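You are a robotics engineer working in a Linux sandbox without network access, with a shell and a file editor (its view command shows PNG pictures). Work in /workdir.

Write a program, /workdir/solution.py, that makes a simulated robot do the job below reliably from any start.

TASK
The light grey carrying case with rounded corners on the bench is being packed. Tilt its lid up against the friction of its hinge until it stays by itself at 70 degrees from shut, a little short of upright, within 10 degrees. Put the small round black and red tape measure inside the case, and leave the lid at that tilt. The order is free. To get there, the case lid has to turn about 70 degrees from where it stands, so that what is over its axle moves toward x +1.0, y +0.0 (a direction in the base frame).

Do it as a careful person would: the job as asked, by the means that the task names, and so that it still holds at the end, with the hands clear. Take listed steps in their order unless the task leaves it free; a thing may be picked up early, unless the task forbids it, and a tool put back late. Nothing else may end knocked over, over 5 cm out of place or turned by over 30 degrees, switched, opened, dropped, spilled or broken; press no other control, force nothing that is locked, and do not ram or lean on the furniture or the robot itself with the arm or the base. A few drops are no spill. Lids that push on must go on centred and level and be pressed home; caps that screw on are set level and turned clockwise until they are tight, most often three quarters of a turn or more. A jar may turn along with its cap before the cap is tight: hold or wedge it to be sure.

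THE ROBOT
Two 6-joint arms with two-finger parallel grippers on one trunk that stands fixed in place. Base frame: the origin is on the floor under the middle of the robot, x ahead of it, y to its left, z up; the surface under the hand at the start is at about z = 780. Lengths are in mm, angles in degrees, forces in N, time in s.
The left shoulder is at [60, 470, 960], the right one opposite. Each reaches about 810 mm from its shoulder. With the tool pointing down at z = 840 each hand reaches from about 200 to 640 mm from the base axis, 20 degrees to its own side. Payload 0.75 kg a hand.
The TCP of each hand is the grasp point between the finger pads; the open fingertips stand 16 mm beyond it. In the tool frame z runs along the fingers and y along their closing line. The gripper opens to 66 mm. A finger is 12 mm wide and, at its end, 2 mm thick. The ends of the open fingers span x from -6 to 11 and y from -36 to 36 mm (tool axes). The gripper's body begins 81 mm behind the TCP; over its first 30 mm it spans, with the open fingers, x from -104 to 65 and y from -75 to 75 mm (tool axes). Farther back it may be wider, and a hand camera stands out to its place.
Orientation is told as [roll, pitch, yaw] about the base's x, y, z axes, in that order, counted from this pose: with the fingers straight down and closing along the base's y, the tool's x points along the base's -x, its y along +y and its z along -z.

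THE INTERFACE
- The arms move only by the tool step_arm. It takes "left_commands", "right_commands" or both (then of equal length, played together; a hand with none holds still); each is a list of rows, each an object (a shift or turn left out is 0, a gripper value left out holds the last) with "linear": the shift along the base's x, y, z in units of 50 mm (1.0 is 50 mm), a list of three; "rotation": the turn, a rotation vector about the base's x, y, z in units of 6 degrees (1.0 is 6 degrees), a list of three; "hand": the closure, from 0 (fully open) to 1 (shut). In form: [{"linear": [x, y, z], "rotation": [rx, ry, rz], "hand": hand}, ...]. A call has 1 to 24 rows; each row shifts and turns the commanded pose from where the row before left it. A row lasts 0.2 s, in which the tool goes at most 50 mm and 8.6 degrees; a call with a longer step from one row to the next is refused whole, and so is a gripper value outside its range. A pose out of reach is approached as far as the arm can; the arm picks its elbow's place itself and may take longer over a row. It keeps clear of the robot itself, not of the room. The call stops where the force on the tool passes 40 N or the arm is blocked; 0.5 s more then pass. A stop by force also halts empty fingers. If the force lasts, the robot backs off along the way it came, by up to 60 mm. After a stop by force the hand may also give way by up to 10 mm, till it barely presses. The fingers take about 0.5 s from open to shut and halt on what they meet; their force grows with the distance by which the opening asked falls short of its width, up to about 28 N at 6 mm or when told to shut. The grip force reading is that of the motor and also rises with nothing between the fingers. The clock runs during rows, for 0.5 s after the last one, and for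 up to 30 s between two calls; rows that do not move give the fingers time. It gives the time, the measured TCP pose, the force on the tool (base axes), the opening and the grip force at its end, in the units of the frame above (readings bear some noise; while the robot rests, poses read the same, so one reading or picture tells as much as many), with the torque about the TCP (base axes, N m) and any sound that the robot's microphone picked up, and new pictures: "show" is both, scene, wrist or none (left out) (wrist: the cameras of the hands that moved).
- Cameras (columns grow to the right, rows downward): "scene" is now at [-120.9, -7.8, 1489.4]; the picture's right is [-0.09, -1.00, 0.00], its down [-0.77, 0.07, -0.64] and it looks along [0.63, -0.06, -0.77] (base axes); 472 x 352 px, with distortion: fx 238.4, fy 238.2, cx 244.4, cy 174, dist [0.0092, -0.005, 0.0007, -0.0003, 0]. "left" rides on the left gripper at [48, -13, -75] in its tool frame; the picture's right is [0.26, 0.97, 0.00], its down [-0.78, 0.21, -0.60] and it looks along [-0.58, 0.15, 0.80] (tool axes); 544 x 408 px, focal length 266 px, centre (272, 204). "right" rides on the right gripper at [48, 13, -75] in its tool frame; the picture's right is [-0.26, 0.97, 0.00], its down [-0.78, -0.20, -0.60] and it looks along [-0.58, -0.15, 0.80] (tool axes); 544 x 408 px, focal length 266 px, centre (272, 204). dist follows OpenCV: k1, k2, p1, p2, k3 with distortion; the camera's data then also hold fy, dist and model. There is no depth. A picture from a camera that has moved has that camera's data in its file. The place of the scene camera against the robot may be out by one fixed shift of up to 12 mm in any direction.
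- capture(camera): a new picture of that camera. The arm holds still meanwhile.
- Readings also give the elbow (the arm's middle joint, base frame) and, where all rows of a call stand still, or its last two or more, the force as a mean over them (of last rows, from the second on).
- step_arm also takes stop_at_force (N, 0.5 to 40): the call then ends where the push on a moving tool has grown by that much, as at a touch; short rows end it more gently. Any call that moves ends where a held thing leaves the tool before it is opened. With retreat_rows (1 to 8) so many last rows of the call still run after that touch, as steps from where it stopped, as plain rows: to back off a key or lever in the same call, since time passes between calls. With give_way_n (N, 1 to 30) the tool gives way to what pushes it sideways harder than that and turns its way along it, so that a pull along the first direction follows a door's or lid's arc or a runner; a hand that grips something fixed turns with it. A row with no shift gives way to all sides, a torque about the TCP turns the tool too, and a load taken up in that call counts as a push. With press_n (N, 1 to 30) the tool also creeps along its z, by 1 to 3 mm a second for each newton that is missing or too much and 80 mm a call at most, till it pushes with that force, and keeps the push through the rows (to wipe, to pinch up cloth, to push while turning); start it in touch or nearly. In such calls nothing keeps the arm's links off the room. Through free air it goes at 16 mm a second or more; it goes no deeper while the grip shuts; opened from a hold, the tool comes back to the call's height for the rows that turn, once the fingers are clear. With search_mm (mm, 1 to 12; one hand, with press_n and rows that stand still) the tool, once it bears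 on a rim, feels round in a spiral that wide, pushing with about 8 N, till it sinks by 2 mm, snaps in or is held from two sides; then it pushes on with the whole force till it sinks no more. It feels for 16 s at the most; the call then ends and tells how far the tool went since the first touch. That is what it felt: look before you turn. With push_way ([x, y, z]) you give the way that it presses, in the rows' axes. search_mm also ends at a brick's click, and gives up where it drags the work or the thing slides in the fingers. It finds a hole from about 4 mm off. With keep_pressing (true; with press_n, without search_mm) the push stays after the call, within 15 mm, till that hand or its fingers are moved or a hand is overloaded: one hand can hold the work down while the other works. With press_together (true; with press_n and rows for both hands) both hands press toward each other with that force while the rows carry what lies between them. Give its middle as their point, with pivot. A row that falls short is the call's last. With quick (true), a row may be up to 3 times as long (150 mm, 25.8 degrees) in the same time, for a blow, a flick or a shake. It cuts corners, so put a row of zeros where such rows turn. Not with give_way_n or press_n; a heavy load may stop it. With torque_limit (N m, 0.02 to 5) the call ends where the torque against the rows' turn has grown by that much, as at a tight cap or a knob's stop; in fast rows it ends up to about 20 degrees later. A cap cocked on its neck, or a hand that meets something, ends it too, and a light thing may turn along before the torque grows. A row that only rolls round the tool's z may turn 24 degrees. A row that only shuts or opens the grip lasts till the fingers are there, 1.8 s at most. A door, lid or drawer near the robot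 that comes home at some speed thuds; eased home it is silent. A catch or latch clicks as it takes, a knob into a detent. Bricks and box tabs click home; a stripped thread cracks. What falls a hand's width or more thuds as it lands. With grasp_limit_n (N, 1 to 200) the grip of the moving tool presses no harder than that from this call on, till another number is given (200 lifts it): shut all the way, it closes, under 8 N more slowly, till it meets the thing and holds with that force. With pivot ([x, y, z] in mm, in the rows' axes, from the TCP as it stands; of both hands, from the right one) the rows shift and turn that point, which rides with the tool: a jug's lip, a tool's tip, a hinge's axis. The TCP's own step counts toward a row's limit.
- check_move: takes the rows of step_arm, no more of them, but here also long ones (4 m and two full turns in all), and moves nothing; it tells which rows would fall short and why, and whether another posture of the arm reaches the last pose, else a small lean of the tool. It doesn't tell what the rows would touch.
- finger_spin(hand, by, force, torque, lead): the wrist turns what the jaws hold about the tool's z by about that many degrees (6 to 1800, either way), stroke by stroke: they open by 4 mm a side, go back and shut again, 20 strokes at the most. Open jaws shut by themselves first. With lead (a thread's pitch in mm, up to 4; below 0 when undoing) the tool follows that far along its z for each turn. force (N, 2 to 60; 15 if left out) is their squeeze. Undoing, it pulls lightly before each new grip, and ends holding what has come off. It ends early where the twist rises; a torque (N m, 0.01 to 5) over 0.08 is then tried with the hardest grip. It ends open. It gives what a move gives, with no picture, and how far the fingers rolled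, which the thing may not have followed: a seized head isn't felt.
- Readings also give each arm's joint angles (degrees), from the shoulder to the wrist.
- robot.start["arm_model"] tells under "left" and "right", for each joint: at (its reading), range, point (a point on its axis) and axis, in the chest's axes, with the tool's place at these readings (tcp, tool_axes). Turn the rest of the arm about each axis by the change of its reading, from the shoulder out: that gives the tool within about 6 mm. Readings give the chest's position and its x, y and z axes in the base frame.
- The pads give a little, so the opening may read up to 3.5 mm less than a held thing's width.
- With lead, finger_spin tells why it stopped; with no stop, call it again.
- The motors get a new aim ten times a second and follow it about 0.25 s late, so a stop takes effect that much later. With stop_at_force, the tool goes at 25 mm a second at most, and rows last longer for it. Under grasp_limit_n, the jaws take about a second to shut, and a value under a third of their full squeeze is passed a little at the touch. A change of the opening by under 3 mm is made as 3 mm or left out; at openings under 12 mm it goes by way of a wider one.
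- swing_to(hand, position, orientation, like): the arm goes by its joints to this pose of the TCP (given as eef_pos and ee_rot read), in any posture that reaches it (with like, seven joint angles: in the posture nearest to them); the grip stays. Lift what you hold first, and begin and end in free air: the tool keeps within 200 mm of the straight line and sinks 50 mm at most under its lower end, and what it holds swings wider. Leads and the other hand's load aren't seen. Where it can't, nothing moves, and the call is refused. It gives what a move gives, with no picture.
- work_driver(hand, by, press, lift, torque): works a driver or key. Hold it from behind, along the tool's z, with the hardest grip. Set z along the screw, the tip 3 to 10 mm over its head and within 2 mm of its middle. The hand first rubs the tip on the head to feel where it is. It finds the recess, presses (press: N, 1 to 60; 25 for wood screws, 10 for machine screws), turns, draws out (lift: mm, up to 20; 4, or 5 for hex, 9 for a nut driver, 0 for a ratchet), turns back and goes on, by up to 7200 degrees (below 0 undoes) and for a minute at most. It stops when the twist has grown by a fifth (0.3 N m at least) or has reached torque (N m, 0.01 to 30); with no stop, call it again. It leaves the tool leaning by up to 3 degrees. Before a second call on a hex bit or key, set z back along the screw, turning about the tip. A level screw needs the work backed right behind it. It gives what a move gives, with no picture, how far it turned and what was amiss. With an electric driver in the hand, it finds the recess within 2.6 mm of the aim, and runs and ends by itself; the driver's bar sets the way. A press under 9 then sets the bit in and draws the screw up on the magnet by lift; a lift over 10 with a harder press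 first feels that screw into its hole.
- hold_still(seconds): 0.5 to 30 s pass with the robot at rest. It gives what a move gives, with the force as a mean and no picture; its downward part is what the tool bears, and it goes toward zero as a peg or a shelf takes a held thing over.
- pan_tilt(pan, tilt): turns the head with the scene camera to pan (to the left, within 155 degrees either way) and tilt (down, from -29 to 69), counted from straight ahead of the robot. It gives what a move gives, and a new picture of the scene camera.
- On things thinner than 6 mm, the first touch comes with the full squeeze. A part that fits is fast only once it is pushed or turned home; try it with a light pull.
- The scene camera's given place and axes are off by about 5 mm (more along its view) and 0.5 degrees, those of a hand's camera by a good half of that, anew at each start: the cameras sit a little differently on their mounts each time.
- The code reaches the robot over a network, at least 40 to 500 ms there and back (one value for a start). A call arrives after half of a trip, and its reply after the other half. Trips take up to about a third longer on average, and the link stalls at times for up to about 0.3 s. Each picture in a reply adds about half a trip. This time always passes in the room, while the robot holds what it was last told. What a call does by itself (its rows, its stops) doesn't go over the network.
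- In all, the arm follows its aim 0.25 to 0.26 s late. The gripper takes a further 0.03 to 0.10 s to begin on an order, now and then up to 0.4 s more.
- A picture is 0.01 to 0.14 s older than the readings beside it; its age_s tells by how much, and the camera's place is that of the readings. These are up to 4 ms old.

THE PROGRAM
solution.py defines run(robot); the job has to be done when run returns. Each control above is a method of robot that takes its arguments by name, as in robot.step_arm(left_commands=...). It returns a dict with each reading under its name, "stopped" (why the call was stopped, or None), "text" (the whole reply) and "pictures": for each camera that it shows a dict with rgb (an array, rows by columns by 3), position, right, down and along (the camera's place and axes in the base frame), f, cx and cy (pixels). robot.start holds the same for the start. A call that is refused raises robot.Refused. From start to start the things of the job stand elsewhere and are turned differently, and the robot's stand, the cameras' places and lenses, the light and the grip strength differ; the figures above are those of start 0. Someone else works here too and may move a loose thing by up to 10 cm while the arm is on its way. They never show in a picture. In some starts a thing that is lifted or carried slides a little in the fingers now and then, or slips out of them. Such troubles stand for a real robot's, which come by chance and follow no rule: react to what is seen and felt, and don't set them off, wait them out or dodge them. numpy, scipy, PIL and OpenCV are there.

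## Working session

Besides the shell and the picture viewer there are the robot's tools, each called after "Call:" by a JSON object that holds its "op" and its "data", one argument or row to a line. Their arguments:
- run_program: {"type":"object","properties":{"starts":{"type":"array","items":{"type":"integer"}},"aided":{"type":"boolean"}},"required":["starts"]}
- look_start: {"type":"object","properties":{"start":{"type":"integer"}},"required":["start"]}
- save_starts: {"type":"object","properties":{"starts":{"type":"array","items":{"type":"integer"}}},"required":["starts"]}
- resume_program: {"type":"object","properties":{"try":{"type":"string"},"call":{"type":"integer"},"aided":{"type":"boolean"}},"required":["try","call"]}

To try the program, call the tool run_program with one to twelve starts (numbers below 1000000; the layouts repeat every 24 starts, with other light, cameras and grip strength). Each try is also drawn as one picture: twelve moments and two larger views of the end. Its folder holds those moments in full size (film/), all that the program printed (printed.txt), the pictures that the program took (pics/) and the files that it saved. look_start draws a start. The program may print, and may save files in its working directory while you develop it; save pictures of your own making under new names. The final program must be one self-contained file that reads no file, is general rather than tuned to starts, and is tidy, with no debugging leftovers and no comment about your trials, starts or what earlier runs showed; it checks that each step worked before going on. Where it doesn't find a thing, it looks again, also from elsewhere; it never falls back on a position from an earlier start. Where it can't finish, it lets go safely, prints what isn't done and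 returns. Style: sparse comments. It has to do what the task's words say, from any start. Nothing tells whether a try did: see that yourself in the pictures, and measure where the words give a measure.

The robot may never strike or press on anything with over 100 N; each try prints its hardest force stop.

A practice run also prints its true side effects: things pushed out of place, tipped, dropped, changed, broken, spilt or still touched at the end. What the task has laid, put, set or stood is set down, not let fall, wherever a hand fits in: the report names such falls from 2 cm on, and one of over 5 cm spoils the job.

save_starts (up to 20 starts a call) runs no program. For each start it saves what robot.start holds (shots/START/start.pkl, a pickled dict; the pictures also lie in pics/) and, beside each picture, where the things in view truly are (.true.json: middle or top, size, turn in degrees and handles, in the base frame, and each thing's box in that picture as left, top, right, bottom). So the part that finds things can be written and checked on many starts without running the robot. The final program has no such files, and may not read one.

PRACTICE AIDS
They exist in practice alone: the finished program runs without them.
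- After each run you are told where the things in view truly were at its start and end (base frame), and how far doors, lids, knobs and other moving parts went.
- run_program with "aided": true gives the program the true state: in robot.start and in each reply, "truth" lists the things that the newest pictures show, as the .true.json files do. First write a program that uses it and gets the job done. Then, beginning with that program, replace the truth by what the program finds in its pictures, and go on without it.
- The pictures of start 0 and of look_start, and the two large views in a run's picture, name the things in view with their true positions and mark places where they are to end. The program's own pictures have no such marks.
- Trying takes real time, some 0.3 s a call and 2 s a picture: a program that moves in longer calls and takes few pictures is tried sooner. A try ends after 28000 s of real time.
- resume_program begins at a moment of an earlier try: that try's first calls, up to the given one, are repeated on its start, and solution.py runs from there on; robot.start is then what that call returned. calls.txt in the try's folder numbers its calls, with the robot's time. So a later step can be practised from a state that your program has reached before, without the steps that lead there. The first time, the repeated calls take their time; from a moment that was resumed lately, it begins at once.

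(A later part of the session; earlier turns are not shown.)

Call:
{"op": "run_program", "data": {
  "starts": [19,20,21,22,23,24,25,26],
  "aided": true
}}

```text
start 19: the program ran to its end; ended at 231 s after 110 calls; force stops 0; side effects: none; picture: runs/018_start19/film.png
truly, at the start (base frame, mm): case lid middle [492.0, -40.0, 894.0], turned to -0.0 degrees (shut 0.0, open 105.0); tape measure middle [343.0, 191.0, 795.0], turned -44.0 degrees; battery strap middle [338.0, 246.0, 781.0], its own corners [[381.0, 227.0, 781.0], [306.0, 279.0, 781.0], [296.0, 267.0, 779.0], [371.0, 215.0, 781.0]], 100% lying open; grey carrying case middle [483.0, -40.0, 824.0], turned 0.0 degrees
truly, at the end (base frame, mm): case lid middle [593.0, -39.0, 982.0], turned to 69.9 degrees (shut 0.0, open 105.0); tape measure middle [467.0, 25.0, 801.0], turned -1.0 degrees; grey carrying case top [496.0, -37.0, 786.0], turned -1.0 degrees; receiver module middle [370.0, 418.0, 784.0], turned 120.0 degrees; receiver lead middle [364.0, 352.0, 782.0]; regulator lead middle [370.0, 458.0, 782.0]; three-way socket wrench middle [439.0, 366.0, 788.0], turned 112.0 degrees; silver hex driver middle [462.0, 285.0, 790.0], turned -14.0 degrees; voltage regulator middle [447.0, 426.0, 784.0], turned 160.0 degrees; battery strap middle [338.0, 246.0, 781.0], its own corners [[381.0, 227.0, 781.0], [306.0, 279.0, 781.0], [296.0, 267.0, 779.0], [371.0, 215.0, 781.0]], 100% lying open; antistatic bag middle [460.0, 547.0, 788.0], turned 180.0 degrees; antistatic bag middle [431.0, 590.0, 786.0], turned 180.0 degrees; rubber bung middle [479.0, 232.0, 784.0], turned -180.0 degrees
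truly, parts that move: case lid turns from 0 (shut) to 105 (open) degrees: -0 at the start, -0 to 69.9 on the way, 69.9 at the end
Trouble: the left arm: stopped in row 4 (left hand): the held thing left the tool; the commanded pose is now the measured one
Done: the tape measure is in the case and the lid stands at 70 degrees.

start 20: the program ran to its end; ended at 470 s after 183 calls; force stops 0; side effects: tape measure tipped; tape measure was dropped, not set down; tape measure was let fall 7 cm into its place; picture: runs/018_start20/film.png
truly, at the start (base frame, mm): case lid middle [492.0, -40.0, 894.0], turned to -0.0 degrees (shut 0.0, open 105.0); tape measure middle [343.0, 195.0, 795.0], turned 17.0 degrees; regulator lead middle [370.0, 458.0, 782.0]; receiver module middle [370.0, 418.0, 784.0], turned 120.0 degrees; receiver lead middle [364.0, 352.0, 782.0]; voltage regulator middle [447.0, 426.0, 784.0], turned 160.0 degrees; antistatic bag middle [460.0, 547.0, 788.0], turned 180.0 degrees; three-way socket wrench middle [439.0, 366.0, 788.0], turned 112.0 degrees; antistatic bag middle [431.0, 590.0, 786.0], turned 180.0 degrees; silver hex driver middle [462.0, 285.0, 790.0], turned -14.0 degrees
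truly, at the end (base frame, mm): case lid middle [597.0, -39.0, 982.0], turned to 71.0 degrees (shut 0.0, open 105.0); tape measure middle [408.0, 220.0, 796.0], turned -158.0 degrees; grey carrying case top [498.0, -38.0, 786.0], turned -1.0 degrees; receiver module middle [370.0, 418.0, 784.0], turned 120.0 degrees; receiver lead middle [364.0, 352.0, 782.0]; regulator lead middle [370.0, 458.0, 782.0]; three-way socket wrench middle [439.0, 366.0, 788.0], turned 112.0 degrees; silver hex driver middle [462.0, 285.0, 790.0], turned -14.0 degrees; voltage regulator middle [447.0, 426.0, 784.0], turned 160.0 degrees; battery strap middle [339.0, 248.0, 781.0], its own corners [[384.0, 233.0, 780.0], [305.0, 278.0, 781.0], [296.0, 265.0, 779.0], [375.0, 220.0, 780.0]], 100% lying open; antistatic bag middle [460.0, 547.0, 788.0], turned 180.0 degrees; antistatic bag middle [431.0, 590.0, 786.0], turned 180.0 degrees
truly, parts that move: case lid turns from 0 (shut) to 105 (open) degrees: -0 at the start, -0 to 71 on the way, 71 at the end
Trouble: the left arm: stopped in row 7 (left hand): the held thing left the tool; the commanded pose is now the measured one
Trouble: the tape measure is not to be seen
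Trouble: the tape measure is not to be seen
Trouble: the tape measure is not to be seen
Trouble: the tape measure is not to be seen
Trouble: the tape measure is not to be seen
Trouble: the tape measure is not to be seen
Trouble: the tape measure is not to be seen
Not done: the tape measure was not seen in the case.

start 21: the program ran to its end; ended at 353 s after 163 calls; force stops 0; side effects: none; picture: runs/018_start21/film.png
truly, at the start (base frame, mm): case lid middle [492.0, -40.0, 894.0], turned to -0.0 degrees (shut 0.0, open 105.0); tape measure middle [412.0, 174.0, 795.0], turned 40.0 degrees; battery strap middle [338.0, 246.0, 781.0], its own corners [[381.0, 227.0, 781.0], [306.0, 279.0, 781.0], [296.0, 267.0, 779.0], [371.0, 215.0, 781.0]], 100% lying open
truly, at the end (base frame, mm): case lid middle [597.0, -39.0, 982.0], turned to 72.4 degrees (shut 0.0, open 105.0); tape measure middle [415.0, 174.0, 795.0], turned 42.0 degrees; grey carrying case top [495.0, -39.0, 786.0], turned 0.0 degrees; receiver module middle [370.0, 418.0, 784.0], turned 120.0 degrees; receiver lead middle [364.0, 352.0, 782.0]; regulator lead middle [370.0, 458.0, 782.0]; three-way socket wrench middle [439.0, 366.0, 788.0], turned 112.0 degrees; silver hex driver middle [462.0, 285.0, 790.0], turned -14.0 degrees; voltage regulator middle [447.0, 426.0, 784.0], turned 160.0 degrees; battery strap middle [338.0, 246.0, 781.0], its own corners [[381.0, 227.0, 781.0], [306.0, 279.0, 781.0], [296.0, 267.0, 779.0], [371.0, 215.0, 781.0]], 100% lying open; antistatic bag middle [460.0, 547.0, 788.0], turned 180.0 degrees; antistatic bag middle [431.0, 590.0, 786.0], turned 180.0 degrees; rubber bung middle [479.0, 232.0, 784.0], turned -180.0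 degrees
truly, parts that move: case lid turns from 0 (shut) to 105 (open) degrees: -0 at the start, -0 to 72.4 on the way, 72.4 at the end
Trouble: the tape measure is not where it was
Trouble: the tape measure is not where it was
Trouble: the tape measure is not where it was
Trouble: the tape measure is not where it was
Trouble: the tape measure is not where it was
Trouble: the tape measure is not where it was
Trouble: the tape measure is not where it was
Not done: the tape measure was not seen in the case.

start 22: the program ran to its end; ended at 164 s after 78 calls; force stops 0; side effects: none; picture: runs/018_start22/film.png
truly, at the start (base frame, mm): case lid middle [492.0, -90.0, 894.0], turned to -0.0 degrees (shut 0.0, open 105.0); tape measure middle [342.0, 137.0, 795.0], turned 35.0 degrees; regulator lead middle [370.0, 408.0, 782.0]; receiver module middle [370.0, 368.0, 784.0], turned 120.0 degrees; antistatic bag middle [431.0, 540.0, 786.0], turned 180.0 degrees; antistatic bag middle [460.0, 497.0, 788.0], turned 180.0 degrees; voltage regulator middle [447.0, 376.0, 784.0], turned 160.0 degrees; receiver lead middle [364.0, 302.0, 782.0]; grey carrying case middle [483.0, -90.0, 824.0], turned 0.0 degrees
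truly, at the end (base frame, mm): case lid middle [598.0, -88.0, 982.0], turned to 70.0 degrees (shut 0.0, open 105.0); tape measure middle [472.0, -24.0, 801.0], turned -8.0 degrees; grey carrying case top [500.0, -86.0, 786.0], turned -1.0 degrees; receiver module middle [370.0, 368.0, 784.0], turned 120.0 degrees; regulator lead middle [370.0, 408.0, 782.0]; receiver lead middle [364.0, 302.0, 782.0]; voltage regulator middle [447.0, 376.0, 784.0], turned 160.0 degrees; three-way socket wrench middle [439.0, 316.0, 788.0], turned 112.0 degrees; silver hex driver middle [462.0, 235.0, 790.0], turned -14.0 degrees; antistatic bag middle [460.0, 497.0, 788.0], turned 180.0 degrees; antistatic bag middle [431.0, 540.0, 786.0], turned 180.0 degrees; servo lead middle [473.0, 303.0, 782.0]; battery strap middle [338.0, 196.0, 781.0], its own corners [[381.0, 177.0, 781.0], [306.0, 229.0, 781.0], [296.0, 217.0, 779.0], [371.0, 165.0, 781.0]], 100% lying open
truly, parts that move: case lid turns from 0 (shut) to 105 (open) degrees: -0 at the start, -0 to 70.1 on the way, 70 at the end
Done: the tape measure is in the case and the lid stands at 72 degrees.

start 23: the program ran to its end; ended at 168 s after 79 calls; force stops 0; side effects: none; picture: runs/018_start23/film.png
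truly, at the start (base frame, mm): case lid middle [492.0, -40.0, 894.0], turned to -0.0 degrees (shut 0.0, open 105.0); tape measure middle [356.0, 176.0, 795.0], turned -73.0 degrees; regulator lead middle [370.0, 457.0, 782.0]; receiver module middle [371.0, 418.0, 784.0], turned 120.0 degrees; receiver lead middle [365.0, 352.0, 782.0]; voltage regulator middle [447.0, 426.0, 784.0], turned 160.0 degrees; antistatic bag middle [460.0, 547.0, 788.0], turned 180.0 degrees; antistatic bag middle [431.0, 590.0, 786.0], turned 180.0 degrees; three-way socket wrench middle [439.0, 366.0, 788.0], turned 112.0 degrees; grey carrying case middle [483.0, -40.0, 824.0], turned 0.0 degrees; silver hex driver middle [462.0, 284.0, 790.0], turned -14.0 degrees
truly, at the end (base frame, mm): case lid middle [597.0, -39.0, 982.0], turned to 71.5 degrees (shut 0.0, open 105.0); tape measure middle [463.0, 26.0, 801.0], turned -1.0 degrees; grey carrying case top [497.0, -37.0, 786.0], turned -1.0 degrees; receiver module middle [371.0, 418.0, 784.0], turned 120.0 degrees; receiver lead middle [365.0, 352.0, 782.0]; regulator lead middle [370.0, 457.0, 782.0]; three-way socket wrench middle [439.0, 366.0, 788.0], turned 112.0 degrees; silver hex driver middle [462.0, 284.0, 790.0], turned -14.0 degrees; voltage regulator middle [447.0, 426.0, 784.0], turned 160.0 degrees; battery strap middle [338.0, 246.0, 781.0], its own corners [[381.0, 227.0, 781.0], [306.0, 279.0, 781.0], [296.0, 267.0, 779.0], [371.0, 215.0, 781.0]], 100% lying open; antistatic bag middle [460.0, 547.0, 788.0], turned 180.0 degrees; antistatic bag middle [431.0, 590.0, 786.0], turned 180.0 degrees; rubber bung middle [479.0, 232.0, 784.0], turned 180.0 degrees
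truly, parts that move: case lid turns from 0 (shut) to 105 (open) degrees: -0 at the start, -0 to 71.5 on the way, 71.5 at the end
Done: the tape measure is in the case and the lid stands at 72 degrees.

start 24: the program ran to its end; ended at 247 s after 108 calls; force stops 0; side effects: none; picture: runs/018_start24/film.png
truly, at the start (base frame, mm): case lid middle [492.0, -90.0, 894.0], turned to -0.0 degrees (shut 0.0, open 105.0); tape measure middle [337.0, 144.0, 795.0], turned -155.0 degrees; regulator lead middle [370.0, 407.0, 782.0]; receiver module middle [371.0, 368.0, 784.0], turned 120.0 degrees; antistatic bag middle [431.0, 540.0, 786.0], turned 180.0 degrees; antistatic bag middle [460.0, 497.0, 788.0], turned 180.0 degrees; voltage regulator middle [447.0, 376.0, 784.0], turned 160.0 degrees; receiver lead middle [365.0, 302.0, 782.0]; grey carrying case middle [483.0, -90.0, 824.0], turned 0.0 degrees
truly, at the end (base frame, mm): case lid middle [596.0, -89.0, 982.0], turned to 70.7 degrees (shut 0.0, open 105.0); tape measure middle [471.0, -22.0, 801.0], turned 93.0 degrees; grey carrying case top [497.0, -88.0, 786.0], turned -1.0 degrees; receiver module middle [371.0, 368.0, 784.0], turned 120.0 degrees; regulator lead middle [370.0, 407.0, 782.0]; receiver lead middle [365.0, 302.0, 782.0]; voltage regulator middle [447.0, 376.0, 784.0], turned 160.0 degrees; three-way socket wrench middle [439.0, 316.0, 788.0], turned 112.0 degrees; antistatic bag middle [460.0, 497.0, 788.0], turned 180.0 degrees; silver hex driver middle [462.0, 234.0, 790.0], turned -14.0 degrees; antistatic bag middle [431.0, 540.0, 786.0], turned 180.0 degrees; battery strap middle [338.0, 196.0, 781.0], its own corners [[381.0, 177.0, 781.0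], [306.0, 229.0, 781.0], [296.0, 217.0, 779.0], [371.0, 165.0, 781.0]], 100% lying open
truly, parts that move: case lid turns from 0 (shut) to 105 (open) degrees: -0 at the start, -0 to 70.7 on the way, 70.7 at the end
Trouble: the left arm: stopped in row 5 (left hand): the held thing left the tool; the commanded pose is now the measured one
Done: the tape measure is in the case and the lid stands at 72 degrees.

start 25: the program ran to its end; ended at 167 s after 83 calls; force stops 0; side effects: none; picture: runs/018_start25/film.png
truly, at the start (base frame, mm): case lid middle [542.0, -40.0, 894.0], turned to -0.0 degrees (shut 0.0, open 105.0); tape measure middle [392.0, 182.0, 795.0], turned 168.0 degrees; battery strap middle [388.0, 246.0, 781.0], its own corners [[431.0, 227.0, 781.0], [356.0, 279.0, 781.0], [346.0, 267.0, 779.0], [421.0, 215.0, 781.0]], 100% lying open
truly, at the end (base frame, mm): case lid middle [646.0, -39.0, 982.0], turned to 70.6 degrees (shut 0.0, open 105.0); tape measure middle [522.0, 26.0, 801.0], turned 178.0 degrees; grey carrying case top [547.0, -37.0, 786.0], turned -1.0 degrees; receiver module middle [420.0, 418.0, 784.0], turned 120.0 degrees; receiver lead middle [414.0, 352.0, 782.0]; regulator lead middle [420.0, 458.0, 782.0]; battery strap middle [388.0, 246.0, 781.0], its own corners [[431.0, 227.0, 781.0], [356.0, 279.0, 781.0], [346.0, 267.0, 779.0], [421.0, 215.0, 781.0]], 100% lying open; silver hex driver middle [512.0, 285.0, 790.0], turned -14.0 degrees; three-way socket wrench middle [489.0, 366.0, 788.0], turned 112.0 degrees; voltage regulator middle [497.0, 426.0, 784.0], turned 160.0 degrees; antistatic bag middle [510.0, 547.0, 788.0], turned 180.0 degrees
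truly, parts that move: case lid turns from 0 (shut) to 105 (open) degrees: -0 at the start, -0 to 70.6 on the way, 70.6 at the end
Done: the tape measure is in the case and the lid stands at 70 degrees.

start 26: the program ran to its end; ended at 160 s after 78 calls; force stops 0; side effects: none; picture: runs/018_start26/film.png
truly, at the start (base frame, mm): case lid middle [492.0, -90.0, 894.0], turned to -0.0 degrees (shut 0.0, open 105.0); tape measure middle [394.0, 144.0, 796.0], turned 116.0 degrees; regulator lead middle [370.0, 407.0, 782.0]; receiver module middle [371.0, 368.0, 784.0], turned 120.0 degrees; antistatic bag middle [431.0, 540.0, 786.0], turned 180.0 degrees; antistatic bag middle [460.0, 497.0, 788.0], turned 180.0 degrees; grey carrying case middle [483.0, -90.0, 824.0], turned 0.0 degrees; voltage regulator middle [447.0, 376.0, 784.0], turned 160.0 degrees; receiver lead middle [365.0, 302.0, 782.0]
truly, at the end (base frame, mm): case lid middle [598.0, -89.0, 982.0], turned to 72.0 degrees (shut 0.0, open 105.0); tape measure middle [467.0, -31.0, 801.0], turned 179.0 degrees; grey carrying case top [497.0, -88.0, 786.0], turned 0.0 degrees; receiver module middle [371.0, 368.0, 784.0], turned 120.0 degrees; regulator lead middle [370.0, 407.0, 782.0]; receiver lead middle [365.0, 302.0, 782.0]; voltage regulator middle [447.0, 376.0, 784.0], turned 160.0 degrees; three-way socket wrench middle [439.0, 316.0, 788.0], turned 112.0 degrees; silver hex driver middle [462.0, 234.0, 790.0], turned -14.0 degrees; antistatic bag middle [460.0, 497.0, 788.0], turned 180.0 degrees; antistatic bag middle [431.0, 540.0, 786.0], turned 180.0 degrees; servo lead middle [473.0, 303.0, 782.0]; battery strap middle [338.0, 196.0, 781.0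], its own corners [[381.0, 177.0, 781.0], [306.0, 229.0, 781.0], [296.0, 217.0, 779.0], [371.0, 165.0, 781.0]], 100% lying open
truly, parts that move: case lid turns from 0 (shut) to 105 (open) degrees: -0 at the start, -0 to 72 on the way, 72 at the end
Done: the tape measure is in the case and the lid stands at 72 degrees.
```

```bash
cd /workdir; ls; ls runs | tail -30; wc -l src/*.py; cat build.sh
```

```text
__pycache__
build.sh
dev
pics
runs
shots
solution.py
src
start0
012_start3
012_start4
012_start5
012_start6
012_start7
012_start8
012_start9
013_start11
013_start14
013_start15
013_start2
013_start4
013_start6
014_start4
015_start4
016_start4
017_start11
017_start16
017_start17
017_start18
017_start2
017_start4
018_start19
018_start20
018_start21
018_start22
018_start23
018_start24
018_start25
018_start26
  329 src/a_core.py
  154 src/b_case.py
   70 src/b_tape.py
  212 src/c_arm.py
   67 src/d_plan.py
  356 src/e_job.py
 1188 total
#!/bin/sh
cd /workdir; cat src/[a-y]_*.py "$@" dev/logwrap.py > solution.py; python3 -m py_compile solution.py
```

```bash
cd /workdir; cat src/e_job.py
```

```text
# ---------------------------------------------------------------- the job

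GOAL, NEAR_ENOUGH = 70.0, 6.5
HOOK = np.array([-1.4, 0, 16])
# The fingertips' way under the lip: angle about the hinge, distance from it, and the hand's pitch.
LIFT = ((0, 222, -60), (3, 219, -62), (7, 216, -70), (12, 212, -78), (20, 207, -78), (30, 202, -75), (45, 202, -70),
        (58, 202, -66), (66, 202, -64), (GOAL + 4, 202, -62))
GRIP_HEIGHT, GRIP_LEAN = 12.0, -8.0
CARRY_HEIGHT = RIM + 60


def levelled(case):
    return pose(apply(case, (0, 0, RIM)) - (0, 0, RIM), (0, 0, yaw_of(case)))


def at_lid(case, yaw, angle, radius, pitch, height=-6.7, side=0.0):
    """The tool's pose with its fingertips `radius` from the hinge and `height` over the plane of a lid at this angle."""
    return case @ tool_pose(apply(lid_frame(angle), HINGE + [-radius, side, height]), (0, pitch, yaw)) @ pose(-HOOK)


def at_tape(tape, back, height):
    """The tool's pose with its fingertips behind the tape measure's middle and over its underside."""
    return tape @ tool_pose((-back, 0, height), (0, GRIP_LEAN, 0)) @ pose(-TIP)


class Job:
    def __init__(self, robot):
        self.robot = robot
        self.left, self.right = Arm(robot, "left"), Arm(robot, "right")
        self.scene = self.case = self.taken = self.held = self.picked_from = None
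        self.angle, self.packed, self.tries_with_hold = 0.0, False, 0

    @property
    def lid_set(self):
        return abs(self.angle - GOAL) <= NEAR_ENOUGH

    def park(self, arm):
        side = 1 if arm is self.left else -1
        goal = tool_pose((300, 400 * side, 1150), (0, 0, -15 * side))
        if norm(arm.pose[:3, 3] - goal[:3, 3]) > 100:
            arm.go(goal)

    def prepare(self, arm):
        """Takes the arm out of the head's view and finds how its camera sits."""
        self.park(arm)
        if arm.calibrate(self.robot.start["pictures"][arm.side]):
            return
        for pitch in (-15, -35, 10):
            arm.go(tool_pose(arm.pose[:3, 3], (0, pitch, 0)))
            if arm.calibrate(self.robot.capture(camera=arm.side)["pictures"][arm.side]):
                return

    def survey(self):
        """Finds the case and its lid's angle with the head's camera."""
        for pan, tilt in ((0, 48), (-14, 42), (14, 54), (-28, 50)):
            self.scene = View(self.robot.pan_tilt(pan=pan, tilt=tilt)["pictures"]["scene"])
            found = []
            for angle in (0.0, GOAL):
                case, fit = find_case(self.scene, angle)
                for _ in range(2):
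                    angle, score = lid_angle(self.scene, case)
                    case, fit = refine_case(self.scene, levelled(case), angle, 5, 0.5)
                note("survey", case[:3, 3], yaw_of(case), angle, score, fit.share())
                if fit.share() > 0.5:
                    found.append((score + fit.share(), levelled(case), angle))
            if found:
                _, self.case, self.angle = max(found, key=lambda f: f[0])
                return
        raise Trouble("the case is not to be seen")

    def see_case(self, arm, view, shift, aim=1.0, trust=1.0):
        """Finds the case in a hand's picture. As it stands level, it also shows how the hand is truly turned."""
        case, fit = refine_case(view, self.case, self.angle, shift, aim, (0, 0, 0.5), trust)
        note("case", case[:3, 3], turn_between(self.case, case), fit.share(), fit.seen.sum(), arm.skew[3:])
        if fit.share() < 0.55:
            raise Trouble("the case is not where it was")
        fix = arm.correct(turn_between(case, self.case))
        view.frame, self.case = fix @ view.frame, levelled(fix @ case)

    def see_lid(self, view):
        shares = {angle: refine_case(view, self.case, angle, 1.5, 0.5)[1].share() for angle in self.angle + np.arange(-6, 7, 1.5)}
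        self.angle = max(shares, key=shares.get)
        note("lid", self.angle, [round(float(f), 2) for f in shares.values()])

    # ------------------------------------------------------------ the lid

    def face_lid(self, arm, yaw):
        arm.go(at_lid(self.case, yaw, 0, 312, -40, 70))
        arm.way_out = [self.case @ tool_pose((-190, -5 * yaw, 300), (0, -30, yaw))]
        self.see_case(arm, arm.look(), 10, 3.5)

    def lift_lid(self):
        """Hooks the lid under its lip and tilts it up."""
        path = LIFT[sum(step[0] < self.angle - 6 for step in LIFT[1:]):]
        ways = [(arm, yaw) for arm, yaw in ((self.right, 12), (self.right, 25), (self.left, -12), (self.left, -25))
                if arm.reaches(*(at_lid(self.case, yaw, *step) for step in path))]
        if not ways:
            raise Trouble("the lid is out of reach")
        arm, yaw = ways[0]
        self.face_lid(arm, yaw)
        clear = arm.way_out
        arm.way_out = [at_lid(self.case, yaw, path[0][0], 290, path[0][2])] + clear
        if self.angle == 0:
            for radius, speed, within, shift in ((277, 30, None, 4), (242, 15, 1.5, 2), (234, 6, 1.5, 2)):
                arm.go(at_lid(self.case, yaw, 0, radius, -60), speed, within)
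                self.see_case(arm, arm.look(), shift, shift / 3)
                note("hook", apply(inv(self.case) @ arm.pose, HOOK))
        else:
            arm.go(arm.way_out[0])
        arm.grip(0.92)
        for angle, radius, pitch in path:
            arm.go(at_lid(self.case, yaw, angle, radius, pitch), 4 if angle < 15 else 10, free=False)
            arm.way_out = [at_lid(self.case, yaw, min(angle, 58), 227 if angle > 60 else 280, -62, -20)] + clear

    def lower_lid(self):
        """Takes the lid by its right wall and draws it forward."""
        arm = self.right

        def at_wall(angle, depth):
            return at_lid(self.case, 0, angle, 160, -70, depth, WALL / 2 - CASE_HALF[1])

        if not arm.reaches(at_wall(self.angle, 15), at_wall(GOAL, -50)):
            raise Trouble("the lid is out of reach")
        self.face_lid(arm, 12)
        arm.way_out.insert(0, at_wall(GOAL, -50))
        arm.go(at_wall(GOAL, -50))
        arm.go(at_wall(self.angle, -25), 15, 2.5)
        arm.go(at_wall(self.angle, 15), 8, free=False)
        arm.grip(1)
        try:
            for angle in np.linspace(self.angle, GOAL - 2, 5)[1:]:
                arm.go(at_wall(angle, 15), 6, free=False)
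        finally:
            arm.grip(0)

    # ------------------------------------------------------------ the tape measure

    def inspect(self):
        """Looks into the open case: is the tape measure there, and where is there room?"""
        arm, views, self.packed = self.left, [], False
        for at, yaw, shift in (((-115, 188, 220), -50, 10), ((-64, 112, 168), -70, 3)):
            arm.way_out = [arm.pose] if views else []
            arm.go(self.case @ tool_pose(at, (0, -10, yaw)))
            view = arm.look()
            self.see_case(arm, view, shift, shift / 3)
            if not views:
                self.see_lid(view)
                self.see_case(arm, view, 2)
            views.append((view, self.case))
            tape = find_tape(view, apply(self.case, (0, 0, FLOOR)), 130)
            self.packed = tape is not None and outside_by((inv(self.case) @ tape)[:3, 3]) < -TAPE_HALF
            if self.packed or not self.lid_set:
                return
        self.taken = np.concatenate(contents(views))
        note("contents", [len(c) for c in contents(views)])

    def spot_tape(self):
        """The tape measure's pose on the bench, as the left hand sees it."""
        places = [(x, y, BENCH) for x, y in ((390, 160), (380, 280), (340, 30), (510, 220), (480, 350), (330, -90))]
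        seen = find_tape(self.scene, np.array([400, 100, BENCH]), 280)
        self.left.way_out = []
        for place in ([] if seen is None else [(*seen[:2, 3], BENCH)]) + places:
            self.left.go(tool_pose(np.add(place, (-60, 60, 170)), (0, 0, -45)))
            tape = find_tape(self.left.look(), np.array(place), 140)
            note("spot", np.array(place), None if tape is None else tape[:3, 3])
            if tape is not None:
                return tape
        raise Trouble("the tape measure is not to be seen")

    def best_side(self, tape):
        """The tape measure's frame, turned so that x is the best way for the fingers to slide onto it."""
        choices = []
        for turn in (0, 90, 180, 270):
            turned = tape @ pose(turn=(0, 0, turn))
            poses = [at_tape(turned, 34, 110), at_tape(turned, 34, GRIP_HEIGHT), at_tape(turned, 9, GRIP_HEIGHT)]
            twist = abs(wrap(yaw_of(turned) + 30))
            clear = min(room(apply(inv(self.case) @ T, HAND), self.angle).min() for T in poses)
            if twist < 135 and clear > 2 and self.left.reaches(*poses):
                choices.append((min(clear, 15) - 0.03 * twist - (6 if turn % 180 else 0), turned))
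        if not choices:
            raise Trouble("the fingers find no room at the tape measure")
        return max(choices, key=lambda c: c[0])[1]

    def see_tape(self, tape, shift, view=None, turn=(1, 1, 6)):
        view = view or self.left.look()
        for wider in (1, 3):
            found, fit = refine_tape(view, tape, wider * shift, 0.7, wider * np.array(turn))
            note("tape", found[:3, 3], "tip", apply(inv(found) @ self.left.pose, TIP),
                 turn_between(at_tape(np.eye(4), 0, 0), inv(found) @ self.left.pose), fit.share())
            if fit.share() > 0.6:
                return found
        raise Trouble("the tape measure is not where it was")

    def pick(self):
        """The tape measure is as wide as the jaws open, so they come down behind its middle and slide onto it."""
        arm = self.left
        tape = self.best_side(self.spot_tape())
        arm.go(at_tape(tape, 25, 110))
        arm.way_out = [at_tape(tape, 30, CARRY_HEIGHT)]
        tape = self.see_tape(tape, 6)
        for back, height, speed, within in ((34, 45, 15, 1.5), (34, GRIP_HEIGHT, 8, 1.5), (22, GRIP_HEIGHT, 4, 1.0)):
            arm.go(at_tape(tape, back, height), speed, within, 3)
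            tape = self.see_tape(tape, 2.5)
        for _ in range(3):
            arm.go(at_tape(tape, 9, GRIP_HEIGHT), 4)
            tape = self.see_tape(tape, 3)
            if apply(inv(tape) @ arm.pose, TIP)[0] > -14.5:
                break
        # Held a little short of where it wedges, it comes free when the jaws open.
        for by in (1.8, 1.2, 1.2):
            if arm.closure > 0.5:
                arm.grip(0)
            arm.ease_back(by)
            arm.grip(1)
            if arm.width < 2 * JAW - 1.5:
                break
        self.held, self.picked_from, self.tries_with_hold = inv(arm.pose) @ tape, tape, 0
        self.carry(shifted(arm.pose, (0, 0, 20)), 8)
        self.see_held()
        self.carry(shifted(arm.pose, (0, 0, self.case[2, 3] + CARRY_HEIGHT - arm.pose[2, 3])))
        arm.way_out = []

    def check_hold(self):
        if self.left.width < 50:
            self.held = None

    def carry(self, goal, speed=20.0, **options):
        self.left.go(goal, speed, **options)
        self.check_hold()
        if self.held is None:
            raise Trouble("the tape measure is not in the hand")

    def see_held(self):
        """Finds how the tape measure sits in the hand; gives the picture with it masked."""
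        arm = self.left
        view = arm.look()
        tape = self.see_tape(arm.pose @ self.held, 4, view, (6, 6, 6))
        self.held = inv(arm.pose) @ tape
        outline = view.project(apply(tape, TAPE * [1.15, 1.15, 1.3]))
        cv2.fillConvexPoly(view.blind, cv2.convexHull(outline.astype(np.int32)), 1)
        return view

    def put_in(self):
        arm = self.left
        self.tries_with_hold += 1
        spot, down, yaw = best_place(arm, self.case, self.angle, self.taken, self.held)
        gate = self.case @ shifted(hover_over(down), np.array([-120, 190, CARRY_HEIGHT]) - hover_over(down)[:3, 3])
        self.carry(gate)
        self.see_case(arm, self.see_held(), 4, 1, 15)
        arm.way_out = [gate]
        self.carry(self.case @ hover_over(set_on(spot, down, self.held)))
        self.see_case(arm, self.see_held(), 3, 0.7, 20)
        spot, down, _ = best_place(arm, self.case, self.angle, self.taken, self.held, yaw + np.array([-7, 0, 7]))
        note("place", spot, Rotation.from_matrix(down[:3, :3] @ np.diag([-1, 1, -1])).as_euler("xyz", degrees=True), arm.stretch(self.case @ down))
        self.carry(self.case @ hover_over(down), 10)
        arm.way_out = [self.case @ hover_over(down, 1.2), gate]
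        self.carry(self.case @ hover_over(down, 0.42), 10, within=2.5, tries=2)
        self.see_held()
        down = set_on(spot, down, self.held)
        self.carry(self.case @ hover_over(down, 0.12), 8, within=2.5, tries=2)
        self.set_down(self.case @ down)
        arm.way_out = [self.case @ hover_over(backed_out(down), share) for share in (0.5, 1.2)] + [gate]

    def set_down(self, down):
        """Rests the tape measure on what is under the tool's pose `down`, lets go and checks that it stays there."""
        arm = self.left
        self.carry(shifted(down, (0, 0, -2)), 4, free=False)
        note("down", arm.pose[:3, 3] - down[:3, 3])
        if arm.pose[2, 3] > down[2, 3] + 3:
            arm.sink(min(arm.pose[2, 3] - down[2, 3], 10))
            note("down", arm.pose[:3, 3] - down[:3, 3])
        if arm.pose[2, 3] > down[2, 3] + 10:
            raise Trouble("something is in the way under the hand")
        tape, held, self.held = arm.pose @ self.held, self.held, None
        arm.grip(0)
        for press in (0, 6, 9, 12):
            arm.ease_back(BACK_OUT, press)
            arm.go(shifted(backed_out(down), (0, 0, 18)), 6, within=5, tries=2)
            view = arm.look()
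            stays, sticks = (refine_tape(view, guess, 3, 0.7, (5, 5, 5)) for guess in (tape, arm.pose @ held))
            note("stays", stays[1].share(), apply(inv(stays[0]) @ arm.pose, TIP), "sticks", sticks[1].share(), apply(inv(sticks[0]) @ arm.pose, TIP))
            found, fit = max(stays, sticks, key=lambda f: f[1].share())
            if fit.share() < 0.6 or found[2, 3] < tape[2, 3] + 7:
                return
            held = inv(arm.pose) @ found
            arm.go(shifted(down, (0, 0, -4)), 4, free=False)
        arm.grip(1)
        self.held = held
        raise Trouble("the tape measure sticks between the fingers")

    def put_back(self):
        """Returns the tape measure to where it was taken from."""
        arm = self.left
        down = set_on(self.picked_from[:3, 3], at_tape(self.picked_from, 0, 0), self.held)
        above = shifted(down, (0, 0, CARRY_HEIGHT - 25))
        self.carry(above)
        arm.way_out = [backed_out(above)]
        self.carry(shifted(down, (0, 0, 15)), 12, within=3, tries=2)
        self.set_down(down)

    def withdraw(self):
        """Takes the hands clear; an empty one opens and goes to rest."""
        for arm in (self.right, self.left):
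            self.check_hold()
            if arm is self.left and self.held is None and arm.width > 50 and arm.closure > 0.5:
                arm.grip(0)
            arm.leave()
            self.check_hold()
            if arm is self.right or self.held is None:
                if arm.closure > 0.1:
                    arm.grip(0)
                self.park(arm)

    def advance(self):
        """Looks how things stand and does the next step; True once nothing is left to do."""
        self.survey()
        if self.held is not None:
            self.put_in() if self.lid_set and self.tries_with_hold < 2 else self.put_back()
            return False
        if abs(self.angle - GOAL) < 2 * NEAR_ENOUGH:
            self.inspect()
        if not self.lid_set:
            self.withdraw()
            self.lift_lid() if self.angle < GOAL else self.lower_lid()
        elif not self.packed:
            self.pick()
            self.put_in()
        else:
            return True
        return False


def run(robot):
    job = Job(robot)

    def attempt(step, *args):
        try:
            return step(*args)
        except (Trouble, robot.Refused) as trouble:
            print("Trouble:", trouble)

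    for arm in (job.left, job.right):
        attempt(job.prepare, arm)
    for _ in range(9):
        done = attempt(job.advance)
        attempt(job.withdraw)
        if done:
            print(f"Done: the tape measure is in the case and the lid stands at {job.angle:.0f} degrees.")
            return
    if job.held is not None:
        attempt(job.put_back)
        attempt(job.withdraw)
    if not job.lid_set:
        print(f"Not done: the lid was last seen at {job.angle:.0f} degrees.")
    if not job.packed:
        print("Not done: the tape measure was not seen in the case.")
```

```bash
cd /workdir; cat src/a_core.py
```

```text
"""Tilts the case lid up to 70 degrees and puts the tape measure into the case."""
import cv2
import numpy as np
from scipy.spatial import cKDTree
from scipy.spatial.transform import Rotation

BENCH = 780.0


class Trouble(Exception):
    """A step that could not be done."""


# ---------------------------------------------------------------- poses (4 x 4, mm and degrees)

def pose(at=(0, 0, 0), turn=(0, 0, 0)):
    T = np.eye(4)
    T[:3, :3] = Rotation.from_rotvec(turn, degrees=True).as_matrix()
    T[:3, 3] = at
    return T


def tool_pose(at, rpy):
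    T = pose(at)
    T[:3, :3] = Rotation.from_euler("xyz", rpy, degrees=True).as_matrix() @ np.diag([-1.0, 1, -1])
    return T


def shifted(T, by):
    return pose(by) @ T


def apply(T, X):
    return np.asarray(X, float) @ T[:3, :3].T + T[:3, 3]


def turn_between(A, B):
    return Rotation.from_matrix(B[:3, :3] @ A[:3, :3].T).as_rotvec(degrees=True)


def blend(A, B, t):
    T = pose(turn=t * turn_between(A, B)) @ A
    T[:3, 3] = (1 - t) * A[:3, 3] + t * B[:3, 3]
    return T


def yaw_of(T):
    return np.degrees(np.arctan2(T[1, 0], T[0, 0]))


def wrap(angle, period=360.0):
    return (angle + period / 2) % period - period / 2


def unit(v):
    return v / np.maximum(np.linalg.norm(v, axis=-1, keepdims=True), 1e-9)


inv = np.linalg.inv
norm = np.linalg.norm


# ---------------------------------------------------------------- pictures and edge fitting

class View:
    """A picture with its camera; `frame` is the camera's pose."""

    def __init__(self, pic, frame=None):
        self.rgb = np.asarray(pic["rgb"])
        self.f = np.array([pic["f"], pic.get("fy", pic["f"])])
        self.centre = np.array([pic["cx"], pic["cy"]]) - 0.5
        self.dist = np.asarray(pic.get("dist", np.zeros(5)), float)
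        if frame is None:
            frame = pose(pic["position"])
            axes = np.array([pic["right"], pic["down"], pic["along"]], float).T
            frame[:3, :3] = Rotation.from_matrix(axes).as_matrix()
        self.frame = frame
        self.log = cv2.GaussianBlur(np.log(self.rgb.astype(np.float32) + 10), (0, 0), 0.7)
        self.blind = np.zeros(self.rgb.shape[:2], np.uint8)
        self.maps = {}

    @property
    def eye(self):
        return self.frame[:3, 3]

    def project(self, X):
        c = (np.asarray(X, float) - self.eye) @ self.frame[:3, :3]
        depth = np.maximum(c[..., 2], 1.0)
        x, y = c[..., 0] / depth, c[..., 1] / depth
        k1, k2, p1, p2, k3 = self.dist
        r = np.minimum(x * x + y * y, 3.0)
        x, y = x * k + 2 * p1 * x * y + p2 * (r + 2 * x * x), y * k + p1 * (r + 2 * y * y) + 2 * p2 * x * y
        return np.stack([x, y], -1) * self.f + self.centre + 1e4 * (c[..., 2:] < 1)

    def frames(self, uv, margin=3):
        h, w = self.blind.shape
        return (uv[..., 0] >= margin) & (uv[..., 0] < w - margin) & (uv[..., 1] >= margin) & (uv[..., 1] < h - margin)

    def pixels(self, uv):
        h, w = self.blind.shape
        return np.clip(uv[..., 1] + 0.5, 0, h - 1).astype(int), np.clip(uv[..., 0] + 0.5, 0, w - 1).astype(int)

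    def sees(self, uv):
        return self.frames(uv) & (self.blind[self.pixels(uv)] == 0)

    def sample(self, uv):
        count = uv.size // 2
        grid = np.resize(uv.astype(np.float32), (count // 1024 + 1, 1024, 2))
        values = cv2.remap(self.log, grid, None, cv2.INTER_LINEAR, borderMode=cv2.BORDER_REPLICATE)
        return values.reshape(-1, 3)[:count].reshape(uv.shape[:-1] + (3,))

    def contrast(self, uv, normal, kind, gap=0.8):
        """Strength of an edge of the given kind (see Edges) at these pixels."""
        before, after = self.sample(uv - gap * normal), self.sample(uv + gap * normal)
        step = after - before
        grey = step.mean(-1)
        colour = norm(step - grey[..., None], axis=-1)
        strength = np.where(kind == ANY, np.abs(grey), np.maximum(grey * kind, 0)) + 0.5 * colour
        if (kind == LINE).any():
            sides = np.minimum(self.sample(uv - 2 * gap * normal), self.sample(uv + 2 * gap * normal))
            strength = np.where(kind == LINE, np.maximum((sides - self.sample(uv)).mean(-1), 0), strength)
        return strength

    def near_edge(self, reach):
        """How clear an edge lies within reach of each pixel (0 to 255), for 16 ways of its normal and 8 taken either way."""
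        if not self.maps:
            gx, gy = (cv2.Sobel(self.log, -1, dx, 1 - dx, scale=0.2) for dx in (1, 0))
            maps = np.zeros((3, 8) + self.blind.shape, np.float32)
            for k, angle in enumerate(np.radians(22.5 * np.arange(8), dtype=np.float32)):
                across, along = np.cos(angle) * gx + np.sin(angle) * gy, np.cos(angle) * gy - np.sin(angle) * gx
                grey = across.mean(-1)
                either = np.abs(grey) + 0.3 * norm(across - grey[..., None], axis=-1)
                maps[:, k] = np.maximum(np.array([grey, -grey, either]) - 1.5 * np.abs(along.mean(-1)) - 0.02, 0)
            self.maps[0] = (255 * maps / (maps + 0.05) * (self.blind == 0)).astype(np.uint8).reshape(24, *self.blind.shape)
        if reach not in self.maps:
            spot = np.ones((2 * reach - 1,) * 2, np.uint8)
            self.maps[reach] = np.array([cv2.blur(cv2.dilate(m, spot), (2 * reach + 1,) * 2) for m in self.maps[0]])
        return self.maps[reach]


# Kinds of edge: either way, brighter or darker on the outer side, a thin dark line.
ANY, BRIGHTER, DARKER, LINE = 0, 1, -1, 2


class Edges:
    """Points on a thing's edges with their tangents, outer sides and kinds."""

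    def __init__(self, parts):
        """parts: (points, tangents, outward, kind) each."""
        self.points, self.tangents, self.outward = (
            np.concatenate([np.broadcast_to(p[k], np.shape(p[0])) for p in parts]).astype(float) for k in range(3))
        self.kind = np.concatenate([np.full(len(p[0]), p[3]) for p in parts])
        self.part = np.concatenate([np.full(len(p[0]), i) for i, p in enumerate(parts)])

    def seen_in(self, view, place):
        uv = view.project(place(self.points))
        along = unit(view.project(place(self.points + 0.2 * self.tangents)) - uv)
        normal = along[:, ::-1] * [1, -1]
        out = view.project(place(self.points + 0.2 * self.outward)) - uv
        return uv, np.where((normal * out).sum(-1, keepdims=True) < 0, -normal, normal)


def segment(a, b, n, outward, kind):
    a, b = np.array(a, float), np.array(b, float)
    return np.linspace(a, b, n), unit(b - a), np.array(outward, float), kind


class Fit:
    def __init__(self, x, edges, seen, matched, uv):
        self.x, self.part, self.seen, self.matched, self.uv = x, edges.part, seen, matched, uv

    def share(self, *parts):
        """Share of the visible points of these parts (all by default) that lie on an edge."""
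        chosen = self.seen & (np.isin(self.part, parts) if parts else True)
        return self.matched[chosen].sum() / max(chosen.sum(), 4)


def fit_edges(view, edges_at, place_at, x, pull, reaches, floor=0.05):
    """Moves the parameters x till the edges lie on those in the picture.

    edges_at(x) gives the visible Edges, place_at(x) the function that takes them to the view's frame.
    The matrix `pull` draws x toward zero.
    """
    for reach in reaches:
        edges = edges_at(x)
        uv, normal = edges.seen_in(view, place_at(x))
        offsets = np.linspace(-reach, reach, 31)
        probes = uv[:, None] + offsets[:, None] * normal[:, None]
        strength = view.contrast(probes, normal[:, None], edges.kind[:, None])
        peaks = np.zeros_like(strength)
        middle = strength[:, 1:-1]
        peaks[:, 1:-1] = middle * (middle >= strength[:, 2:]) * (middle >= strength[:, :-2]) * (middle > floor)
        best = (np.sqrt(peaks) * np.exp(-0.5 * (offsets / reach) ** 2) * view.sees(probes)).argmax(1)
        seen = view.sees(uv)
        found = seen & (best > 0)
        target = probes[np.arange(len(uv)), best]

        def misses(at):
            return ((view.project(place_at(at)(edges.points)) - target) * normal).sum(-1)

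        J = np.stack([(misses(x + d) - misses(x)) / 0.01 for d in 0.01 * np.eye(len(x))], -1)
        for _ in range(4):
            miss = misses(x)
            weight = found / (1 + (miss / max(0.3 * reach, 0.5)) ** 2) ** 2
            H = J.T @ (weight[:, None] * J) + pull
            x = x - np.linalg.solve(H, J.T @ (weight * miss) + pull @ x)
    return Fit(x, edges, seen, found & (np.abs(misses(x)) < 0.9), view.project(place_at(x)(edges.points)))


def grid_of(*axes):
    return np.stack(np.meshgrid(*axes, indexing="ij"), -1).reshape(-1, len(axes))


def edge_scores(view, edges, T, shifts, gap):
    """How well the edges match the picture at the pose T moved by each of the shifts."""
    normal = edges.seen_in(view, lambda X: apply(T, X))[1]
    uv = view.project(apply(T, edges.points) + shifts[:, None])
    return (np.sqrt(np.minimum(view.contrast(uv, normal, edges.kind, gap), 0.6)) * view.sees(uv)).mean(1)


def best_apart(points, scores, apart, count):
    """Indices of the best scores whose points lie apart from each other."""
    scores, chosen = np.array(scores, float), []
    while len(chosen) < count and np.isfinite(scores).any():
        chosen.append(scores.argmax())
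        scores[norm(points - points[chosen[-1]], axis=1) < apart] = -np.inf
    return chosen


def search(view, edges, T, anchor, prior):
    """Shifts and turns (about the anchor) of the pose T that lay the edges on the picture's, best first."""
    uv, normal = edges.seen_in(view, lambda X: apply(T, X))
    chosen = np.flatnonzero(view.frames(uv, -25))
    if len(chosen) < 6:
        return np.zeros((1, 6))
    chosen = chosen[::len(chosen) // 180 + 1]
    kind, way = edges.kind[chosen], np.rint(np.degrees(np.arctan2(*normal[chosen].T[::-1])) / 22.5).astype(int)
    layer = np.where(np.abs(kind) == 1, (way + 8 * (kind == DARKER)) % 16, 16 + way % 8)
    middle = apply(T, anchor)
    arms = apply(T, edges.points[chosen]) - middle

    def places(x):
        turns = Rotation.from_rotvec(x[:, 3:], degrees=True).as_matrix()
        return view.project(arms @ turns.transpose(0, 2, 1) + (middle + x[:, :3])[:, None])

    J = ((places(0.01 * np.eye(6)) - places(np.zeros((1, 6)))) / 0.01 * normal[chosen]).sum(-1) / np.sqrt(len(chosen))
    rng = np.random.default_rng(0)
    count = int(np.clip(30 * np.sqrt(np.linalg.det(np.eye(6) + prior @ J @ J.T / 4)), 600, 24000))
    x = rng.normal(size=(count, 1, 6)) @ np.linalg.cholesky(prior).T
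    for reach, keep in ((5, count // 120), (4, count // 200), (3, count // 400), (2, count // 800), (2, 0), (1, 0), (1, 0)):
        uv = places(x.reshape(-1, 6))
        score = np.where(view.sees(uv), view.near_edge(reach)[(layer, *view.pixels(uv))], 75).mean(1).reshape(x.shape[:2])
        score -= 0.5 * (x @ inv(prior) * x).sum(-1)
        best = x[np.arange(len(x)), score.argmax(1)][np.argsort(-score.max(1))[:keep + 12]]
        jitter = np.linalg.cholesky(inv(J @ J.T * 12 / reach ** 2 + 6 * inv(prior)))
        x = best[:, None] + rng.normal(size=(len(best), 36, 6)) @ jitter.T
        x[:, 0] = best
    return best[best_apart(best @ J, -np.arange(len(best)), 2.0, 3)]


def refine(view, edges_from, guess, anchor, shift, aim=0.0, turn=0.0, trust=1.0):
    """A thing's pose near the guess, and the fit. edges_from(eye) gives its Edges.

    shift and turn tell how far off the thing may be, aim how far the camera may be turned from its reading.
    """
    def frame(x):
        middle = apply(guess, anchor)
        return pose(middle + x[:3], x[3:]) @ pose(-middle) @ guess

    def edges_at(x):
        return edges_from(apply(inv(frame(x)), view.eye))

    def place_at(x):
        T = frame(x)
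        return lambda X: apply(T, X)

    swing = aim * np.c_[np.radians(np.cross(np.eye(3), apply(guess, anchor) - view.eye)), np.eye(3)]
    prior = swing.T @ swing + np.diag(np.r_[shift * np.ones(3), turn * np.ones(3)] ** 2 + 1e-3)
    fits = [fit_edges(view, edges_at, place_at, x, trust * inv(prior), (4, 3, 2.5, 2, 1.5, 1.5))
            for x in search(view, edges_at(np.zeros(6)), guess, anchor, prior)]
    fit = max(fits, key=lambda f: f.matched.sum())
    return frame(fit.x), fit


# ---------------------------------------------------------------- the fingers, as the hand's camera sees them

JAW = 33.0
TIP = np.array([3.3, 0.0, 16.0])


def finger_edges():
    """Edges of both open fingers, in the tool frame."""
    parts = []
    for side in (-1, 1):
        for a, b, n, outward, kind in (
                ((6.0, 0.0, 15.9), (0.0, 0.0, 15.8), 5, (0, 0, 1), BRIGHTER),
                ((-2.15, 0.16, 13.7), (-18.8, 4.6, -32.9), 20, (-1, 0, 0), BRIGHTER),
                ((8.7, 3.95, 12.5), (15.6, 17.89, -20.95), 16, (1, 1, 1), BRIGHTER),
                ((0.76, 2.25, -4.5), (-14.2, 6.14, -47.5), 12, (-1, 0, 0), ANY)):
            a, b = ((np.array(p) + [0, JAW, 0]) * [1, side, 1] for p in (a, b))
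            parts.append(segment(a, b, n, np.array(outward) * [1, side, 1], kind))
    return Edges(parts)


def finger_mask(view, tool, width):
    """Pixels that the fingers hide or border on."""
    outline = np.array([[8, 0, 16], [-1.5, 0, 16], [8, 2.7, 16], [-1.5, 2.7, 16], [-26, 6.5, -53], [-26, 32, -53],
                        [21, 5.5, -41], [21, 27, -41], [24, 8, -58], [24, 33, -58], [-24, 8, -62]])
    mask = np.zeros(view.rgb.shape[:2], np.uint8)
    for side in (-1, 1):
        uv = view.project(apply(tool, (outline + [0, width / 2, 0]) * [1, side, 1]))
        cv2.fillConvexPoly(mask, cv2.convexHull(np.clip(uv, -4000, 4000).astype(np.int32)), 1)
    return cv2.dilate(mask, np.ones((7, 7), np.uint8))


def calibrate_camera(pic, mount):
    """The camera's pose on the hand, found from the open fingers in its picture, or None."""
    view, edges = View(pic, mount), finger_edges()
    grid = np.arange(-9, 9.1, 1.2)
    shifts = np.stack(np.meshgrid(grid, grid, grid), -1).reshape(-1, 3)
    normal = edges.seen_in(view, lambda X: X)[1]
    uv = view.project(edges.points + shifts[:, None])
    start = shifts[np.sqrt(view.contrast(uv, normal, edges.kind, 2.0)).mean(1).argmax()]
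    fit = fit_edges(view, lambda x: edges, lambda x: lambda X: apply(pose(x[:3], x[3:]), X), np.r_[start, 0, 0, 0],
                    np.diag([0.016] * 3 + [2] * 3), (5, 3, 2, 1.5))
    return inv(pose(fit.x[:3], fit.x[3:])) @ mount if fit.share() > 0.7 else None
```

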